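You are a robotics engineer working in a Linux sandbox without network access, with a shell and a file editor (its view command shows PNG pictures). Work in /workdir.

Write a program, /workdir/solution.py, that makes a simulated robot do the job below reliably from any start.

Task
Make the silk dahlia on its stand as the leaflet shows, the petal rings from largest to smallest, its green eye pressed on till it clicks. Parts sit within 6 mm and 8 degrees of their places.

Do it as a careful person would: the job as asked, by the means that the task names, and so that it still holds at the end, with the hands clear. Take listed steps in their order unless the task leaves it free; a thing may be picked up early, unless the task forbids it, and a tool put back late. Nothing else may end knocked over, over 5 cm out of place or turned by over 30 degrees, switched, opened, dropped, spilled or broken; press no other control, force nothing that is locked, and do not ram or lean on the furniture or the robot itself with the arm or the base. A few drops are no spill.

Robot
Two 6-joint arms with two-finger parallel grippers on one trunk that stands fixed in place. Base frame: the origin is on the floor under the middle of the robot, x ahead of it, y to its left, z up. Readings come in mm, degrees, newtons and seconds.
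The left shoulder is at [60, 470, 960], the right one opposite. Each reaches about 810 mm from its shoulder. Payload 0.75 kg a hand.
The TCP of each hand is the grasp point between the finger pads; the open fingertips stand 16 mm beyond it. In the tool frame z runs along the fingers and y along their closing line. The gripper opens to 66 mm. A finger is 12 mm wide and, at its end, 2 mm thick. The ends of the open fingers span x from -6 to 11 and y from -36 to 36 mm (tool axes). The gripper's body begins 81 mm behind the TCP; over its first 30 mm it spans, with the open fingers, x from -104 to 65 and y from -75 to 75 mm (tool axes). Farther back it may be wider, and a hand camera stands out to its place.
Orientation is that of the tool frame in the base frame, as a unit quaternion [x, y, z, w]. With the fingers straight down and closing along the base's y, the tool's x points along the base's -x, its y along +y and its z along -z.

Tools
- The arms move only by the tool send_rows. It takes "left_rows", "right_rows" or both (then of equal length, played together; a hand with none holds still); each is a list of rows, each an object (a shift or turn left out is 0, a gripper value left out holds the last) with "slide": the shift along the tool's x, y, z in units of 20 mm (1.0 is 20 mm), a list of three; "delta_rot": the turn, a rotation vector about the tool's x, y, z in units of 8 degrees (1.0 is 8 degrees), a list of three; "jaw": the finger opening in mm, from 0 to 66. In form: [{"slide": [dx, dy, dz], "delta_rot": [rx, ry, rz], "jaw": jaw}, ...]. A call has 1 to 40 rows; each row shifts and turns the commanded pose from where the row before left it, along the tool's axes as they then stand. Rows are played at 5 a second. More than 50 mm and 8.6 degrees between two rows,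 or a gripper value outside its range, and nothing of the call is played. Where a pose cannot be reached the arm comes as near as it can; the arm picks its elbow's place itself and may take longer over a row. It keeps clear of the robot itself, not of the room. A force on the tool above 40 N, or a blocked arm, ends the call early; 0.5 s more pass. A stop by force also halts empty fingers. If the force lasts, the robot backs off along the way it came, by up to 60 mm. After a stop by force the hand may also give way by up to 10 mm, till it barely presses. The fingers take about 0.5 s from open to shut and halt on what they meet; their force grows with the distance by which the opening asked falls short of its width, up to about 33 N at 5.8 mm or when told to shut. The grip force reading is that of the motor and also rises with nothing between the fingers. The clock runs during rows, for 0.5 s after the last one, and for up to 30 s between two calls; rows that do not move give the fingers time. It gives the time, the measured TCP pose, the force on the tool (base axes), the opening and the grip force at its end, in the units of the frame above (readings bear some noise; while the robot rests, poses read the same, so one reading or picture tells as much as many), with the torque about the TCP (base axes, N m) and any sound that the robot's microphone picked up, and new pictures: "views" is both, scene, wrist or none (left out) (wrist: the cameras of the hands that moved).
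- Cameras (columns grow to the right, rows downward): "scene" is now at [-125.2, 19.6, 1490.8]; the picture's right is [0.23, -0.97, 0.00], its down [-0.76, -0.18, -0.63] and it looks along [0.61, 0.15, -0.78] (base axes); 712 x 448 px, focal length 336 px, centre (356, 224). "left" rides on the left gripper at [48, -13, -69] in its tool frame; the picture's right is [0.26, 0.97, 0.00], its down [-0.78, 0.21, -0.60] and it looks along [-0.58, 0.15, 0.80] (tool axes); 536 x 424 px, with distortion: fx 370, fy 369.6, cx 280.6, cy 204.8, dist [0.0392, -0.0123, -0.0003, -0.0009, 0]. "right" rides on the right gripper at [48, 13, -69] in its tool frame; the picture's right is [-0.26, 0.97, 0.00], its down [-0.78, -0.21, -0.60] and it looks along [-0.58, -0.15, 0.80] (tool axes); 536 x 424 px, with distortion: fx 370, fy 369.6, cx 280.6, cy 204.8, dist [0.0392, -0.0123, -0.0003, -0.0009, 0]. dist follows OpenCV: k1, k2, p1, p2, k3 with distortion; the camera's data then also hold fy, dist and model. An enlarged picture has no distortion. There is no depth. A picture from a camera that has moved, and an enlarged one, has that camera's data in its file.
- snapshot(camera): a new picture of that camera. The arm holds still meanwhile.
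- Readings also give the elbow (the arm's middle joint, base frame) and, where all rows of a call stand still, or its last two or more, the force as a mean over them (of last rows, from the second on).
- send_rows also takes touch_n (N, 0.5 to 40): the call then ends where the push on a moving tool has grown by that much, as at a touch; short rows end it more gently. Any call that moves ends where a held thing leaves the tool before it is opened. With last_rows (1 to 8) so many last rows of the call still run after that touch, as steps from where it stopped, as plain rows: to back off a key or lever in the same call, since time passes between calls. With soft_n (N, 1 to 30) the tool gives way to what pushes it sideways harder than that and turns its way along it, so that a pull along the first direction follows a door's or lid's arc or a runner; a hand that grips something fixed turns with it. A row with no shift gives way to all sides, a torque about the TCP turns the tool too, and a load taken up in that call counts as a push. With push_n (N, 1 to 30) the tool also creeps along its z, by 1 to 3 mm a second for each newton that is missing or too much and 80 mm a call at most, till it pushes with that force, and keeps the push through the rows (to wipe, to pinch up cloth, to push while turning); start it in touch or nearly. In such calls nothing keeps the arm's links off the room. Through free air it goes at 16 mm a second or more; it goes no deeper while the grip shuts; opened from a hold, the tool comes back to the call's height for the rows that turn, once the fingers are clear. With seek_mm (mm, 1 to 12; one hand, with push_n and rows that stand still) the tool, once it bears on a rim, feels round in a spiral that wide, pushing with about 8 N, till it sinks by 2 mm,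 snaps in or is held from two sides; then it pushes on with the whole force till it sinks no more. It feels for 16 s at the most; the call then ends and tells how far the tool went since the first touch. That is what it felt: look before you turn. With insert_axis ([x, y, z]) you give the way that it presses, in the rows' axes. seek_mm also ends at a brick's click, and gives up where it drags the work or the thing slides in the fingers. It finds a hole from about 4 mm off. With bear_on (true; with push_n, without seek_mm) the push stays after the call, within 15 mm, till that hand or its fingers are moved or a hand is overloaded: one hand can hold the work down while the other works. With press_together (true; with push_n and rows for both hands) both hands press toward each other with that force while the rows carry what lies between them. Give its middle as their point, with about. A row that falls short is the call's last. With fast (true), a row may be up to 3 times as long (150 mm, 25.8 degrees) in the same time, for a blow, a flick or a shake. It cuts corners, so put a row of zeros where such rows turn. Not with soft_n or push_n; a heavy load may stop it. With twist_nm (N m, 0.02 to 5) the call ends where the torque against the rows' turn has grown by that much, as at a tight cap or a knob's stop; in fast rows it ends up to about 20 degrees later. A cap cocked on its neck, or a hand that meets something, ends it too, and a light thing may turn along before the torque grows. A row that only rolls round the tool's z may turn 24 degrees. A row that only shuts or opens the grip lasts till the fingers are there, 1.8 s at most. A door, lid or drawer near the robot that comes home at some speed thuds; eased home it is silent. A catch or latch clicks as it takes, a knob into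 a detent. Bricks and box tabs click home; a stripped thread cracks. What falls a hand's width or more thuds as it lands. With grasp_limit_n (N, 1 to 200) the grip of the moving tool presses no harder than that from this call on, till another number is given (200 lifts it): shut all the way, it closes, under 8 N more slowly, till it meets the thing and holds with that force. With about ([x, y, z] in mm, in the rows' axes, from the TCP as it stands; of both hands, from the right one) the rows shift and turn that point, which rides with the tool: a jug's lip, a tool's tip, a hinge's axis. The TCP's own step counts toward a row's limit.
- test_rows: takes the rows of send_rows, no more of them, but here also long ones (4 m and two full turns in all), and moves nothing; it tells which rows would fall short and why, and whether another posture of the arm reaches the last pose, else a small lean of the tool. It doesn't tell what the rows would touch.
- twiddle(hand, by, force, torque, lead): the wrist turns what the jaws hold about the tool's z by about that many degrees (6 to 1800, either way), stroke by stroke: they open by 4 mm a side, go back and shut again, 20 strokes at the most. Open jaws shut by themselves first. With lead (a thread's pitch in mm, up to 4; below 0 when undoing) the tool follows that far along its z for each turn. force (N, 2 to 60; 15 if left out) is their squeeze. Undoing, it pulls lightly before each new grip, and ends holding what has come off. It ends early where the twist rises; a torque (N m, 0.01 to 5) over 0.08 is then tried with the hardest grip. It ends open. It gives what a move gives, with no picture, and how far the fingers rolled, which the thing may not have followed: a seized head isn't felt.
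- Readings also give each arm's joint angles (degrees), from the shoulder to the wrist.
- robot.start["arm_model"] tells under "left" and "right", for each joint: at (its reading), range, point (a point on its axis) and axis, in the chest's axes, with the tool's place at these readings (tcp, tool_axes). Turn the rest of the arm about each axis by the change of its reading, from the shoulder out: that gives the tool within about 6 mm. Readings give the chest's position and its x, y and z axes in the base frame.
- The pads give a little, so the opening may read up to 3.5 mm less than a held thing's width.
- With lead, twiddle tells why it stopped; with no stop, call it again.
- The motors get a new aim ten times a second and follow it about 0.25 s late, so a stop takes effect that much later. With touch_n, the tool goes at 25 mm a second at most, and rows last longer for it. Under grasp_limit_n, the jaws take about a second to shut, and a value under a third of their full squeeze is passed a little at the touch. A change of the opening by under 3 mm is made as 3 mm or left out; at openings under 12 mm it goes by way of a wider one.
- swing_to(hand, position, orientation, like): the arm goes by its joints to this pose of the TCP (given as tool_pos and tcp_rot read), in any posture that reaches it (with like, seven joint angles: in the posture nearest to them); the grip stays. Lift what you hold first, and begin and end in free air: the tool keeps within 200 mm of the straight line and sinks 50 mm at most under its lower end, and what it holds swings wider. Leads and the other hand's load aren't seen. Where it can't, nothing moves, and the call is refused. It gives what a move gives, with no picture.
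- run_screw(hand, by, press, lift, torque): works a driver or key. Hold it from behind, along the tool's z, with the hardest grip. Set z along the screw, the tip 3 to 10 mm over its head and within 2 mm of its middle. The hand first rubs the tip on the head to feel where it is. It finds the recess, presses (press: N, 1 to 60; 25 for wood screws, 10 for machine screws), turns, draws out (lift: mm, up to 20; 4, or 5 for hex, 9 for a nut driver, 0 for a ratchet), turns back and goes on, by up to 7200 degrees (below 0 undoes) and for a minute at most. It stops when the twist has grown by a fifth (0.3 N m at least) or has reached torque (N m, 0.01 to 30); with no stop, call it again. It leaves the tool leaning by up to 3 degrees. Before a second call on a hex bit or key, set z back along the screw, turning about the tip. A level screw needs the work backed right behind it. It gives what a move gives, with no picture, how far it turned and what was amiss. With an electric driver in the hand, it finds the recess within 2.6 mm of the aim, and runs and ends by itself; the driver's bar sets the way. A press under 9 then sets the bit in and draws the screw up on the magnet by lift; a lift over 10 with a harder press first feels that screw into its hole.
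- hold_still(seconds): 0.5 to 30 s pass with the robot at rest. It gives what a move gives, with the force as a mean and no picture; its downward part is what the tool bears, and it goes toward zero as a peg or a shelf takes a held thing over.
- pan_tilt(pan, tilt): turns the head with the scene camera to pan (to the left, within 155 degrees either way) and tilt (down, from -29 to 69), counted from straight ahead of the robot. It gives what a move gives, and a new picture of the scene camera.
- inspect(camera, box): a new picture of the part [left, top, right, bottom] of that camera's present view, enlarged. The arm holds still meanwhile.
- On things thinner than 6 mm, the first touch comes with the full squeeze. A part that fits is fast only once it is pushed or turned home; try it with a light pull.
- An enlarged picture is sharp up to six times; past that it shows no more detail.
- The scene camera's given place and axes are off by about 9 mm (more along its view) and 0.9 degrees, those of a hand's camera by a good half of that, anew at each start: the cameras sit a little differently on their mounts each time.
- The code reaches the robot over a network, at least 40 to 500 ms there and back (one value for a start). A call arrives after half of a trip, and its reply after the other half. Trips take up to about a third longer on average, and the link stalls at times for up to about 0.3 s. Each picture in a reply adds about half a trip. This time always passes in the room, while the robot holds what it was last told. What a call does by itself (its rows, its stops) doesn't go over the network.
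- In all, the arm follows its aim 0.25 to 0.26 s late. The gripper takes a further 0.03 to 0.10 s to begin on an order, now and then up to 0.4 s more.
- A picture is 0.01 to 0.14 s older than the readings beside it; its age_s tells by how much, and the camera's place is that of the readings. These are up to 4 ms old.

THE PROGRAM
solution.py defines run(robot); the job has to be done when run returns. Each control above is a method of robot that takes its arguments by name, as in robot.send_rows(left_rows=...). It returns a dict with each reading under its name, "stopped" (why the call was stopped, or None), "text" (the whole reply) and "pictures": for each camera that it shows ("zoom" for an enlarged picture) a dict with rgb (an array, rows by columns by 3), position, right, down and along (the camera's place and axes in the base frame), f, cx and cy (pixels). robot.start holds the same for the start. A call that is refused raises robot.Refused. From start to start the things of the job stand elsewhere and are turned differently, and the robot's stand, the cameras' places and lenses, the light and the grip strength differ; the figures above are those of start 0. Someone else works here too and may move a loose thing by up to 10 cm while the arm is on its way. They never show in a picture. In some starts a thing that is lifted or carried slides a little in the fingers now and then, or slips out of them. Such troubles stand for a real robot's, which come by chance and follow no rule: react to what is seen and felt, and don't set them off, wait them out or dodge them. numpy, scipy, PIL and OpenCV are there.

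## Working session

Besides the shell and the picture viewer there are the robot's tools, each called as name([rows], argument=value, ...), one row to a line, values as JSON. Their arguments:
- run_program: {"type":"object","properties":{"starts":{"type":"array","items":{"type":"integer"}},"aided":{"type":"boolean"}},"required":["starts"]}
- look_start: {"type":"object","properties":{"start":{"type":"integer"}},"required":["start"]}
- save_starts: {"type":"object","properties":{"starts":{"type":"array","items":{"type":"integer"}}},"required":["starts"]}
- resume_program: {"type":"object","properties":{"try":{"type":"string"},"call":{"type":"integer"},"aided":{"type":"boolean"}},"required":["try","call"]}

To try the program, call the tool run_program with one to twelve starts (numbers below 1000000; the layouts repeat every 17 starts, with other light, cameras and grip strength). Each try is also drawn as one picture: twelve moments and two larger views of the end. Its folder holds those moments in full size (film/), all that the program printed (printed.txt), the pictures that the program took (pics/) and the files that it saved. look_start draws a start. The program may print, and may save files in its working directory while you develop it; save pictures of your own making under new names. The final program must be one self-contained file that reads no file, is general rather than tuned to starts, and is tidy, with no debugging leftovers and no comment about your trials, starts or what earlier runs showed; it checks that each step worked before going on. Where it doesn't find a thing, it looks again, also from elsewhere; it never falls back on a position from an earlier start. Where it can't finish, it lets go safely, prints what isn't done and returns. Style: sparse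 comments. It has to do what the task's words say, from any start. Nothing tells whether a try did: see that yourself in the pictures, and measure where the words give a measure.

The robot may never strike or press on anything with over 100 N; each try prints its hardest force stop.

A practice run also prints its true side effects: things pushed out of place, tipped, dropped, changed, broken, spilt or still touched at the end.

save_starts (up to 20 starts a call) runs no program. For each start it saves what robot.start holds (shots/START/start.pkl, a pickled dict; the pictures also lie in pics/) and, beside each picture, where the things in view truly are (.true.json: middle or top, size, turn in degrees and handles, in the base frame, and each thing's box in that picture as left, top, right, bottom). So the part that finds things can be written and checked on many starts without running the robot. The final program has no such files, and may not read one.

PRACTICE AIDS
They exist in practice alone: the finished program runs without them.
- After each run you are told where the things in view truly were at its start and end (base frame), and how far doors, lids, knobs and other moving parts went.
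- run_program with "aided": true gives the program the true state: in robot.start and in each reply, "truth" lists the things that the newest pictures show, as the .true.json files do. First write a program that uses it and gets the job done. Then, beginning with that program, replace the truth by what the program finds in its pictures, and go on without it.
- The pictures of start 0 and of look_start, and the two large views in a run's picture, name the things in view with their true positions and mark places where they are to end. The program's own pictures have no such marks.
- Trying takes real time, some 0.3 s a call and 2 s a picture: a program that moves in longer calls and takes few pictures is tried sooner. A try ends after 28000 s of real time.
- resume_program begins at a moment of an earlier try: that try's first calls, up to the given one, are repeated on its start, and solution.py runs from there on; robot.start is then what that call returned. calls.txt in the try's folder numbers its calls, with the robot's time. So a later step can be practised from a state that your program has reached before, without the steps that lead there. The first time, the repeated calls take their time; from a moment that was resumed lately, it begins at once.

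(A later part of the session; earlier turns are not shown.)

```bash
cd /workdir && ls && wc -l src/*.py && cat build.sh && cat src/a_motion.py src/b_plan.py
```

```text
__pycache__
build.sh
lib0.py
pics
runs
shots
solution.py
src
start0
tools
  236 src/a_motion.py
   73 src/b_plan.py
  140 src/c_view.py
  150 src/d_find.py
   31 src/dev.py
  104 src/e_hand.py
  284 src/g_job.py
 1018 total
#!/bin/bash
# dev build: build.sh [run part]
cd /workdir; cat src/[a-y]_*.py "$@" src/dev.py > solution.py; python3 -m py_compile solution.py
import cv2
import numpy as np
from scipy import ndimage
from scipy.optimize import least_squares
from scipy.spatial.transform import Rotation

UP = np.array([0.0, 0.0, 1.0])
HANDS = ("left", "right")


class Trouble(Exception):
    """A step did not work."""


def unit(v):
    v = np.asarray(v, float)
    return v / np.linalg.norm(v, axis=-1, keepdims=True)


def norm(v):
    return np.linalg.norm(v, axis=-1)


def turn(vector):
    return Rotation.from_rotvec(vector, degrees=True).as_matrix()


def turn_of(matrix):
    return Rotation.from_matrix(matrix).as_rotvec(degrees=True)


def angle(a, b):
    return np.degrees(np.arccos(np.clip(np.sum(unit(a) * unit(b), -1), -1, 1)))


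def turn_onto(a, b):
    axis = np.cross(a, b)
    return turn(unit(axis) * angle(a, b)) if norm(axis) > 1e-9 else np.eye(3)


def heading(degrees):
    a = np.radians(degrees)
    return np.stack([np.cos(a), np.sin(a), np.zeros_like(a)], -1)


def across(v, axis):
    return v - np.sum(v * axis, -1, keepdims=True) * axis


def cross_axes(axis):
    u = unit(np.cross(axis, [0, 1, 0] if abs(axis[1]) < 0.9 else [1, 0, 0]))
    return u, np.cross(axis, u)


def leaning(axis, toward, lean):
    """Tool axes with the fingers leaning off -axis and the hand camera on top."""
    toward = unit(across(toward, axis))
    c, s = np.cos(np.radians(lean)), np.sin(np.radians(lean))
    x, z = toward * c + axis * s, toward * s - axis * c
    return np.stack([x, np.cross(z, x), z], -1)


class Arm:
    """Kinematics, and moves that allow for the sag and friction of the joints."""

    LOW = np.array([-170, -100, 16, -168, -100, -170.0])
    HIGH = np.array([170, 67, 170, 168, 120, 170.0])

    def __init__(self, robot, hand):
        self.robot, self.hand = robot, hand
        model = robot.start["arm_model"][hand]
        points = np.array(model["point"]) + robot.start["chest position"]
        tcp = np.array(model["tcp"]) + robot.start["chest position"]
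        self.shoulder = points[1]
        self.links = norm(np.diff([points[1], points[3], points[5], tcp], axis=0))
        self.crook = np.degrees(np.arctan2(60, 300))
        self.signs = np.array([-1, 1, 1, -1, 1, -1] if hand == "left" else [1] * 6)
        self.side = 1 if hand == "left" else -1
        self.zero, self.bias = np.zeros(6), np.zeros(3)
        self.read(robot.start)
        self.fix = np.zeros((6, 2))
        self.aim = self.q + self.slack(self.q)[0]
        self.doubt = np.tile(np.diag([0.3, 0.15]) ** 2, (6, 1, 1))

    def read(self, reply):
        name = self.hand + "_"
        self.reply = reply
        self.width = reply[name + "gripper_width"]
        self.force = np.array(reply[name + "contact_force"], float)
        self.motors = np.array(reply[name + "joint angles"])[[0, 1, 3, 4, 5, 6]] * self.signs
        self.told = np.array(reply[name + "tool_pos"], float), Rotation.from_quat(reply[name + "tcp_rot"]).as_matrix()
        self.locate(self.told[0] + self.bias, self.told[1])

    def locate(self, p, R):
        """The true pose from one that the motors give."""
        self.motors = self.ik(p, R, self.motors)
        self.q = self.motors + self.zero
        self.p, self.R = self.fk(self.q)

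    def shift_zero(self, zero):
        self.aim, self.zero = self.aim + zero - self.zero, zero
        self.locate(*self.fk(self.motors))

    def chain(self, q):
        """Elbow, wrist, TCP and tool axes."""
        q = np.asarray(q, float)
        out = heading(q[..., 0])
        upper, fore = np.radians(q[..., 1:2] + self.crook), np.radians(q[..., 1:2] + q[..., 2:3])
        elbow = self.shoulder + self.links[0] * (out * np.sin(upper) + UP * np.cos(upper))
        wrist = elbow + self.links[1] * (out * np.sin(fore) + UP * np.cos(fore))
        R = self.forearm(q[..., 0], q[..., 1] + q[..., 2])
        R = R @ Rotation.from_euler("ZYZ", q[..., 3:], degrees=True).as_matrix()
        return elbow, wrist, wrist + self.links[2] * R[..., 2], R

    @staticmethod
    def forearm(waist, slope):
        return Rotation.from_euler("ZY", np.stack([waist, slope], -1), degrees=True).as_matrix()

    def fk(self, q):
        return self.chain(q)[2:]

    def ik(self, p, R, near=None):
        """Joint angles, elbow up; out of reach the elbow comes out straight."""
        a, b, c = self.links
        w = p - c * R[..., 2] - self.shoulder
        far = np.minimum(norm(w), a + b - 1e-6)
        waist = np.degrees(np.arctan2(w[..., 1], w[..., 0]))
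        slope = np.degrees(np.arctan2(norm(w[..., :2]), w[..., 2]))
        upper = slope - np.degrees(np.arccos(np.clip((a * a + far * far - b * b) / (2 * a * far), -1, 1)))
        fore = slope + np.degrees(np.arccos(np.clip((b * b + far * far - a * a) / (2 * b * far), -1, 1)))
        M = np.swapaxes(self.forearm(waist, fore), -1, -2) @ R
        wrist = np.degrees([np.arctan2(M[..., 1, 2], M[..., 0, 2]), np.arccos(np.clip(M[..., 2, 2], -1, 1)),
                            np.arctan2(M[..., 2, 1], -M[..., 2, 0])])
        q = np.stack([waist, upper - self.crook, fore - upper + self.crook, *wrist], -1)
        if near is None:
            return q
        both = np.array([q, q * [1, 1, 1, 1, -1, 1] + [0, 0, 0, 180, 0, 180]])
        both = near + (both - near + 180) % 360 - 180
        return both[np.argmin(norm(both - near))]

    def margin(self, q):
        return np.minimum(q - self.zero - self.LOW, self.HIGH - q + self.zero).min(-1)

    def slack(self, q):
        """Sag and half the friction band of each joint, in degrees of command."""
        load = norm((self.chain(q)[1] - self.shoulder)[:2]) / 420
        sag = np.array([0, -load, -0.5 * np.sin(np.radians(q[1] + q[2])), 0, -0.05, 0])
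        band = np.array([0.12, 0.35 + 0.38 * load, 0.43, 0.2, 0.2, 0.22])
        return sag + self.fix[:, 0], np.maximum(band + self.fix[:, 1], 0.03)

    def send(self, aims, jaw=None, rest=1, **options):
        rows = []
        p0, R0 = self.fk(self.aim - self.zero)
        for aim in aims:
            p1, R1 = self.fk(aim - self.zero)
            rows.append({"slide": (R0.T @ (p1 - p0) / 20).tolist(), "delta_rot": (turn_of(R0.T @ R1) / 8).tolist()})
            p0, R0, self.aim = p1, R1, np.array(aim)
        rows += [{} for _ in range(rest)]
        if jaw is not None:
            rows[0]["jaw"] = float(np.clip(jaw, 0, 66))
        for first in range(0, len(rows), 40):
            self.read(self.robot.send_rows(**{self.hand + "_rows": rows[first:first + 40]}, **options))
            if self.reply["stopped"]:
                self.aim = self.q
                self.doubt[:, 0, 0] += 1
                break
        return self.reply["stopped"]

    def follow(self, path, jaw=None, learn=True, **options):
        """Go through joint angles; each joint's command leads by its friction."""
        start, path = self.q, np.array(path)
        ways = np.diff(np.vstack([start, path]), axis=0)
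        ways = np.clip(ways * len(path) / [0.03, 0.03, 0.04, 0.1, 0.1, 0.1], -1, 1)
        aims = []
        for q, way in zip([start, *path], [ways[0], *ways]):
            sag, band = self.slack(q)
            aims.append(q + sag + band * way)
        steps = [self.aim]
        for aim in aims:
            (p0, R0), (p1, R1) = self.fk(steps[-1] - self.zero), self.fk(aim - self.zero)
            parts = int(max(norm(p1 - p0) / 45, norm(turn_of(R0.T @ R1)) / 8.2, np.abs(aim - steps[-1]).max() / 12)) + 1
            steps += list(np.linspace(steps[-1], aim, parts + 1)[1:])
        stopped = self.send(steps[1:], jaw, **options)
        if learn and not stopped:
            self.learn(path[-1] - self.q, ways[-1], norm(path[-1] - start))
        return stopped

    def learn(self, short, way, travel):
        noise = np.array([0.1, 0.1, 0.18, 0.4, 0.3, 0.4]) ** 2
        for j in range(6):
            self.doubt[j] += np.diag([0.03 ** 2 + min(0.008 * travel, 0.3) ** 2, 0.01 ** 2])
            if abs(way[j]) == 1:
                h = np.array([1, way[j]])
                gain = self.doubt[j] @ h / (h @ self.doubt[j] @ h + noise[j])
                self.fix[j] += gain * np.clip(short[j], -2, 2)
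                self.doubt[j] -= np.outer(gain, h @ self.doubt[j])

    def line(self, p, R, step):
        spin = turn_of(R @ self.R.T)
        count = int(max(norm(p - self.p) / step, norm(spin) / 6)) + 1
        path = [self.q]
        for s in np.arange(1, count + 1) / count:
            path.append(self.ik(self.p + (p - self.p) * s, turn(spin * s) @ self.R, path[-1]))
        return np.array(path[1:])

    def move(self, p, R=None, step=20, **options):
        path = self.line(np.asarray(p, float), self.R if R is None else R, step)
        if self.margin(path).min() < -3.5:
            raise Trouble("a pose is out of reach")
        return self.follow(path, **options)

    def settle(self, p, R, within, tries=4, point=np.zeros(3), step=10):
        """Bring a point of the tool to where the pose (p, R) has it."""
        goal = p + R @ point
        for _ in range(tries):
            twisted = norm(turn_of(R @ self.R.T)) > 0.9
            if norm(self.p + self.R @ point - goal) < within and not twisted:
                return True
            axes = R if twisted else self.R
            self.move(goal - axes @ point, axes, step)
        return norm(self.p + self.R @ point - goal) < within

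    def arc(self, start, goal):
        (p0, R0), (p1, R1) = self.fk(start), self.fk(goal)
        count = int(max(norm(p1 - p0) / 35, np.abs(goal - start).max() / 7)) + 1
        return np.linspace(start, goal, count + 1)[1:]

    def swing(self, q):
        p, R = self.fk(q - self.zero)
        self.read(self.robot.swing_to(hand=self.hand, position=p.tolist(),
                                      orientation=Rotation.from_matrix(R).as_quat().tolist(),
                                      like=np.insert(q * self.signs, 2, 0).tolist()))
        self.aim = np.array(q, float)

    def grip(self, jaw, **options):
        return self.send([], jaw, rest=2, **options)


TABLE = 740.0
PARK = np.array([0, -35, 115, 0, 90, 0.0])
# The hand as balls in tool axes: x, y, z, radius.
HAND_BALLS = np.array(
    [(0, s * y, z, r) for s in (-1, 1) for y, z, r in ((20, -25, 19), (24, -52, 28), (28, -90, 28), (58, -90, 26))]
    + [(52, 0, -76, 27), (-84, 12, -112, 26), (-84, -12, -112, 26), (-50, 0, -115, 24), (0, 0, -92, 30),
       (0, 0, -130, 38), (0, 0, -165, 38), (0, 0, -200, 42)], float)
NO_LOAD = np.array([[0, 0, 8, 8.0]])


def gap_to(points, posts):
    """Distance from points to upright posts (x, y, radius, top); below zero inside."""
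    gap = np.full(points.shape[:-1], np.inf)
    for x, y, radius, top in posts:
        aside, above = norm(points[..., :2] - [x, y]) - radius, points[..., 2] - top
        gap = np.minimum(gap, np.hypot(np.maximum(aside, 0), np.maximum(above, 0)) + np.minimum(np.maximum(aside, above), 0))
    return gap


def clearance(arm, q, posts, load=np.zeros((0, 4))):
    """Least gap between the arm with its load and the table, the robot's platform or the posts."""
    elbow, wrist, tcp, R = arm.chain(np.atleast_2d(q))
    balls = np.vstack([HAND_BALLS, load])
    hand = tcp[:, None] + np.einsum("nij,kj->nki", R, balls[:, :3])
    links = wrist[:, None] + (elbow - wrist)[:, None] * np.linspace(0.15, 1, 6)[:, None]
    points = np.concatenate([hand, links], 1)
    gap = np.minimum(points[..., 2] - TABLE - 8, gap_to(points, [*posts, (*arm.shoulder[:2], 75, 1000)]))
    gap = np.minimum(gap, np.hypot(np.maximum(points[..., 0] - 180, 0), np.maximum(points[..., 2] - 836, 0)))
    return (gap - np.r_[balls[:, 3], [38] * 6]).min(1)


def rate_poses(arm, p, R, posts):
    """Joint angles and a cost for each pose; the cost is infinite where it can't be used."""
    q = arm.ik(p, R)
    gap, margin = clearance(arm, q, posts), arm.margin(q)
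    cost = (np.maximum(25 - gap, 0) / 8) ** 2 + (np.maximum(14 - margin, 0) / 5) ** 2
    cost += (np.maximum(32 - q[:, 4], 0) / 7) ** 2 + (q[:, 3] / 70) ** 2
    return q, np.where((gap > 3) & (margin > 0) & (q[:, 4] > 12), cost, np.inf)


def route(arm, goal, posts, load=NO_LOAD):
    """A path of joint angles to the goal that keeps off the posts."""
    def lifted(q, height):
        p, R = arm.fk(q)
        path = [q]
        for z in np.arange(p[2] + 30, height + 30, 30):
            for pull in (0, 15, 30, 60):
                spot = np.r_[p[:2], min(z, height)] - heading(q[0]) * pull
                step = arm.ik(spot, R, path[-1])
                if arm.margin(step) > 0:
                    p = spot
                    path.append(step)
                    break
        return path

    ends = arm.fk(np.array([arm.q, goal]))[0]
    tight = clearance(arm, [arm.q, goal], posts, load)
    best = None
    for height in (0, 830, 880, 930, 970, 1000, 1030, 1060, 1100, 1150):
        rise, fall = lifted(arm.q, height), lifted(goal, height)[::-1]
        path = np.array([*rise[1:], *arm.arc(rise[-1], fall[0]), *fall[1:]])
        dense = np.linspace(np.vstack([arm.q, path[:-1]]), path, 4)[1:].reshape(-1, 6)
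        tcp = arm.fk(dense)[0]
        away = norm(tcp[:, None, :2] - ends[:, :2])
        spare = clearance(arm, dense, posts, load) - np.minimum((tight + 0.5 * away).min(1) - 4, 25)
        spare = min(spare.min(), (tcp[:, 2] - np.minimum((ends[:, 2] + away).min(1) - 5, 825)).min())
        if best is None or spare > best[0] + 1:
            best = spare, path
        if spare >= 0:
            break
    return best[1]
```

```bash
cd /workdir && cat src/c_view.py src/d_find.py
```

```text
class Camera:
    """A pinhole camera."""

    def __init__(self, eye, axes, f, middle, size):
        self.eye, self.axes, self.f = np.array(eye, float), np.array(axes, float), f
        self.middle, self.size = np.array(middle), np.array(size)

    def depth(self, points):
        return (points - self.eye) @ self.axes[2]

    def scale(self, point):
        """Pixels a millimetre."""
        return self.f / self.depth(point)

    def project(self, points):
        local = (np.asarray(points) - self.eye) @ self.axes.T
        return self.middle + self.f * local[..., :2] / local[..., 2:]

    def ray(self, pixels):
        local = (np.asarray(pixels) - self.middle) / self.f
        return local @ self.axes[:2] + self.axes[2]

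    def on_plane(self, pixels, point, normal=UP):
        ray = self.ray(pixels)
        return self.eye + ray * ((point - self.eye) @ normal / (ray @ normal))[..., None]

    def shows(self, pixels):
        return ((pixels > 1) & (pixels < self.size - 1)).all(-1)

    def box(self, points, border=0.0):
        """The box round these points, for an enlarged picture."""
        points = np.atleast_2d(points)
        pixels, border = self.project(points), border * self.scale(points.mean(0))
        low, high = pixels.min(0) - border, pixels.max(0) + border
        half = np.clip(((high - low) / self.size).max(), 1 / 6, 1) * self.size / 2
        middle = np.clip((low + high) / 2, half, self.size - half)
        return np.r_[middle - half, middle + half].tolist()


class View(Camera):
    """A picture with its camera."""

    def __init__(self, pic):
        rgb = pic["rgb"]
        super().__init__(pic["position"], [pic["right"], pic["down"], pic["along"]], pic["f"],
                         [pic["cx"], pic["cy"]], rgb.shape[1::-1])
        self.rgb = cv2.GaussianBlur(rgb.astype(np.float32), (0, 0), 0.8)

    def colours(self, pixels):
        grid = (pixels - 0.5).astype(np.float32).reshape(len(pixels), -1, 2)
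        found = cv2.remap(self.rgb, grid, None, cv2.INTER_LINEAR, borderMode=cv2.BORDER_REPLICATE)
        return found.reshape(pixels.shape[:-1] + (3,))

    def edges(self, pixels, normals, reach, first=False):
        """Offset and strength of the sharpest colour step along each normal, or of the first one."""
        steps = np.arange(-reach - 1, reach + 1.01, 0.5)
        strip = self.colours(pixels[:, None] + normals[:, None] * steps[:, None])
        slope = norm(strip[:, 4:] - strip[:, :-4]) / 2
        if first:
            clear = slope > np.maximum(0.12 * slope.max(1, keepdims=True), 2.0)
            slope = slope * (np.cumsum(np.cumsum(clear, 1) > 0, 1) <= 8)
        peak = np.clip(slope.argmax(1), 1, slope.shape[1] - 2)
        a, b, c = (slope[np.arange(len(peak)), peak + k] for k in (-1, 0, 1))
        offset = steps[peak + 2] + 0.25 * np.clip((a - c) / np.minimum(a - 2 * b + c, -1e-6), -2, 2)
        return offset, b * ((b >= a) & (b >= c) & self.shows(pixels))


def circle(centre, axis, radius, count=48):
    u, v = cross_axes(axis)
    a = np.arange(count)[:, None] * 2 * np.pi / count
    return centre + radius * (u * np.cos(a) + v * np.sin(a))


def circle_outline(view, centre, axis, radius, count=48):
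    """Pixels of a circle, and normals that point inward."""
    pixels = view.project(circle(centre, axis, radius, count))
    normals = unit(np.roll(pixels, -1, 0) - np.roll(pixels, 1, 0))[:, ::-1] * [1, -1]
    return pixels, normals * np.sign(np.sum(normals * (pixels.mean(0) - pixels)))


def line_outline(view, lines):
    a, b = view.project(lines[:, 0]), view.project(lines[:, 1])
    return (a + b) / 2, unit(b - a)[:, ::-1] * [1, -1]


def circle_lines(centre, axis, radius, count=48):
    points = circle(centre, axis, radius, count)
    return np.stack([points, np.roll(points, -1, 0)], 1)


def hull_lines(view, corners, closed, step):
    """A convex shape's outline in short pieces, without the edges between corners from `closed` on."""
    pixels = view.project(corners)
    hull = cv2.convexHull(pixels.astype(np.float32), returnPoints=False).ravel()
    lines = []
    for a, b in zip(hull, np.roll(hull, -1)):
        if min(a, b) < closed:
            count = int(norm(pixels[a] - pixels[b]) / view.scale(corners[a]) / step) + 1
            points = np.linspace(corners[a], corners[b], count + 1)
            lines += zip(points[:-1], points[1:])
    return np.array(lines)


def turned_lines(view, top, axis, profile, step, open_end=False):
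    """The outline of a convex turned shape, given as (radius, depth below its top)."""
    corners = np.vstack([circle(top - axis * depth, axis, radius) for radius, depth in profile])
    return hull_lines(view, corners, len(corners) - 48 * open_end, step)


def fit_shape(views, shape, top, axis, reaches, doubt=(10, 5)):
    """Shift and tilt shape(view, top, axis) onto the edges; also gives the share of it that lies on one.

    The doubt about the given pose is in mm and degrees."""
    first = top, axis
    for reach in reaches:
        marks = []
        for view in views:
            lines = shape(view, top, axis)
            pixels, normals = line_outline(view, lines)
            offset, strength = view.edges(pixels, normals, reach)
            good = strength > 1.0
            marks.append((view, lines.mean(1)[good] - top, (pixels + normals * offset[:, None])[good], normals[good], len(good)))
        sides = np.array(cross_axes(axis))

        def misses(x):
            R = turn(x[3:] @ sides)
            return np.concatenate([np.sum((view.project(top + x[:3] + points @ R.T) - pixels) * normals, 1)
                                   for view, points, pixels, normals, _ in marks])

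        def errors(x):
            miss = misses(x) / max(0.6, reach / 6)
            return np.r_[np.sign(miss) * np.sqrt(np.log1p(miss ** 2)), (top + x[:3] - first[0]) / doubt[0],
                         np.degrees(turn(x[3:] @ sides) @ axis - first[1]) / doubt[1]]

        x = least_squares(errors, np.zeros(5), max_nfev=15, xtol=1e-4, ftol=1e-4).x
        share = np.sum(np.abs(misses(x)) < 1.3) / sum(mark[4] for mark in marks)
        top, axis = top + x[:3], turn(x[3:] @ sides) @ axis
    return top, axis, share


STEM_TIP = ((1.02, 0), (2.52, 3.5), (2.52, 11))
EYE_PROFILE = ((2.5, 0.25), (4.5, 0.9), (6, 1.8), (7.2, 3.1), (8, 4.6), (8, 14))


def edge_field(view, scale):
    """Edge directions as doubled angles, with strong edges counting no more than clear ones."""
    small = cv2.resize(view.rgb, None, fx=scale, fy=scale, interpolation=cv2.INTER_AREA)
    small = cv2.GaussianBlur(np.log(small + 25), (0, 0), 0.6)
    gx, gy = (cv2.Sobel(small, cv2.CV_32F, *d) / 8 for d in ((1, 0), (0, 1)))
    field = np.dstack([(gx * gx - gy * gy).sum(2), (2 * gx * gy).sum(2)])
    return field / (norm(field)[..., None] + 0.03 ** 2)


def candidates(view, guess, axes, shape, detail, spread, sizes=(0.92, 1, 1.08), count=5):
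    """Places and axes near the guess at which a shape fits the edges best; detail is in mm."""
    scale = min(1.0, 1 / view.scale(guess) / detail)
    field = edge_field(view, scale)
    middle = view.project(guess)
    best, which, tried = np.full(field.shape[:2], -9, np.float32), np.zeros(field.shape[:2], int), []
    for axis in axes:
        pixels, normals = line_outline(view, shape(view, guess, axis))
        doubled = np.stack([normals[:, 0] ** 2 - normals[:, 1] ** 2, 2 * normals[:, 0] * normals[:, 1]], 1)
        for size in sizes:
            cells = np.round((pixels - middle)[:, ::-1] * scale * size).astype(int)
            half = np.abs(cells).max()
            kernel = np.zeros((2 * half + 1, 2 * half + 1, 2), np.float32)
            np.add.at(kernel, tuple(cells.T + half), doubled / len(cells))
            score = sum(cv2.filter2D(field[..., k], -1, kernel[..., k], borderType=cv2.BORDER_CONSTANT) for k in (0, 1))
            which[score > best] = len(tried)
            best = np.maximum(best, score)
            tried.append((axis, size))
    rows, columns = np.nonzero((best == ndimage.maximum_filter(best, 7)) & (best > 0.12))
    pixels = (np.stack([columns, rows], 1) + 0.5) / scale
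    near = np.nonzero(norm(pixels - middle) < spread * view.scale(guess))[0]
    found = []
    for i in near[np.argsort(-best[rows[near], columns[near]])][:count]:
        axis, size = tried[which[rows[i], columns[i]]]
        found.append((view.eye + view.ray(pixels[i]) * view.depth(guess) / size, axis))
    return found


def axes_round(axis, most):
    """Directions that cover a cone about the axis."""
    u, v = cross_axes(axis)
    found = [axis]
    for tilt in np.arange(14, most + 1, 14):
        for a in np.linspace(0, 2 * np.pi, int(tilt / 2.4), endpoint=False):
            found.append(turn((u * np.cos(a) + v * np.sin(a)) * tilt) @ axis)
    return found


def circle_poses(view, pixels, radius):
    """The two (centre, axis) of a circle of this radius that is seen through these pixels."""
    ahead = unit(view.ray(pixels.mean(0)))
    frame = np.array([*cross_axes(ahead), ahead])
    local = view.ray(pixels) @ frame.T
    x, y = (local[:, :2] / local[:, 2:]).T
    a, b, c, d, e = np.linalg.lstsq(np.stack([x * x, 2 * x * y, y * y, 2 * x, 2 * y], 1), np.ones(len(x)), rcond=None)[0]
    (low, mid, high), vectors = np.linalg.eigh([[a, b, d], [b, c, e], [d, e, -1]])
    if not low < 0 < mid:
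        return []
    along, aside = vectors[:, 0] * np.sign(vectors[2, 0]) @ frame, vectors[:, 2] @ frame
    s, c = np.sqrt((high - mid) / (high - low)), np.sqrt((mid - low) / (high - low))
    return [(view.eye + radius * (k * low * s * aside + high * c * along) / np.sqrt(-low * high), -k * s * aside - c * along)
            for k in (-1, 1)]


def fit_circle(view, centre, axis, radius, reaches, first=False, least=1.0):
    """Both poses of the circle on the nearest edges, and the share of it that lies on an edge."""
    a = np.arange(96) * np.pi / 48
    waves = np.stack([np.ones(96), np.cos(a), np.sin(a), np.cos(2 * a), np.sin(2 * a)], 1)
    for reach in reaches:
        pixels, normals = circle_outline(view, centre, axis, radius, 96)
        offset, strength = view.edges(pixels, normals, reach, first)
        weight = seen = (strength > least) * 1.0
        for width in (reach / 2, reach / 3, reach / 5, 0.7, 0.5):
            terms = np.linalg.solve((waves.T * weight) @ waves + np.diag([0.05, 0.05, 0.05, 0.3, 0.3]), (waves.T * weight) @ offset)
            miss = offset - waves @ terms
            weight = seen / (1 + (miss / max(width, 0.5)) ** 2) ** 2
        poses = circle_poses(view, pixels + normals * (waves @ terms)[:, None], radius)
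        if not poses:
            return [(centre, axis)] * 2, 0.0
        poses.sort(key=lambda pose: -pose[1] @ axis)
        centre, axis = poses[0]
    return poses, np.mean(seen * (np.abs(miss) < 0.9))


def fit_bore(view, centre, axis, bore, face):
    """Both poses of a bore's rim in a flat, plain face, and a mark up to 1."""
    poses = fit_circle(view, centre, axis, bore, [max(3, int(view.scale(centre) * k)) for k in (1, 0.6)], True)[0]
    poses, share = fit_circle(view, *poses[0], bore, [2.5, 2])
    inner, outer = (np.log(view.colours(view.project(circle(*poses[0], bore + (face - bore) * k))) + 25) for k in (0.3, 0.7))
    return poses, share * np.mean(norm(inner - outer) < 0.12)


def find_bore(view, guess, axis, bore, face, spread, tilt):
    def shape(view, top, axis):
        return np.vstack([circle_lines(top, axis, radius, 96) for radius in (bore, face)])

    best = [(guess, axis)] * 2, 0.0
    for centre, start in candidates(view, guess, axes_round(axis, tilt), shape, bore / 5, spread):
        poses, mark = fit_bore(view, centre, start, bore, face)
        if mark > best[1] and 0.8 < view.depth(poses[0][0]) / view.depth(guess) < 1.25:
            best = sorted(poses, key=lambda pose: -pose[1] @ axis), mark
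        if best[1] > 0.85:
            break
    return best


def find_shape(view, guess, axes, shape, detail, spread, fits=None, tilt=3):
    """The best fit of a shape near the guess, as (top, axis, share); `fits` can turn a fit down."""
    best = guess, axes[0], 0.0
    for top, axis in candidates(view, guess, axes, shape, detail, spread):
        reach = max(3, int(1.5 * detail * view.scale(guess)))
        found = fit_shape([view], shape, top, axis, (reach, max(2, reach // 2), 2), (0.1 * view.depth(guess), tilt))
        if found[2] > best[2] and (fits is None or fits(view, *found[:2])):
            best = found
        if best[2] > 0.85:
            break
    return best


def tip_lines(view, top, axis):
    return np.vstack([circle_lines(top, axis, 1.02, 32), turned_lines(view, top, axis, STEM_TIP, 0.35, True)])


def knob_lines(view, top, axis):
    return circle_lines(top, axis, 6.4)


def hole_lines(view, top, axis):
    return np.vstack([circle_lines(top, axis, 4.5), circle_lines(top - 2 * axis, axis, 3.0, 32)])


def eye_lines(view, top, axis):
    return turned_lines(view, top, axis, EYE_PROFILE, 1)


def is_green(view, top, axis, radius=1.7, depth=1.5):
    red, green, blue = np.median(view.colours(view.project(circle(top - axis * depth, axis, radius, 16))), 0)
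    return green > 1.02 * red and green > 1.1 * blue


def crossing(rays):
    """The point nearest to rays given as (start, direction), and its greatest distance from one."""
    blocks = [np.eye(3) - np.outer(unit(way), unit(way)) for _, way in rays]
    point = np.linalg.solve(sum(blocks), sum(block @ start for block, (start, _) in zip(blocks, rays)))
    return point, max(norm(block @ (point - start)) for block, (start, _) in zip(blocks, rays))
```

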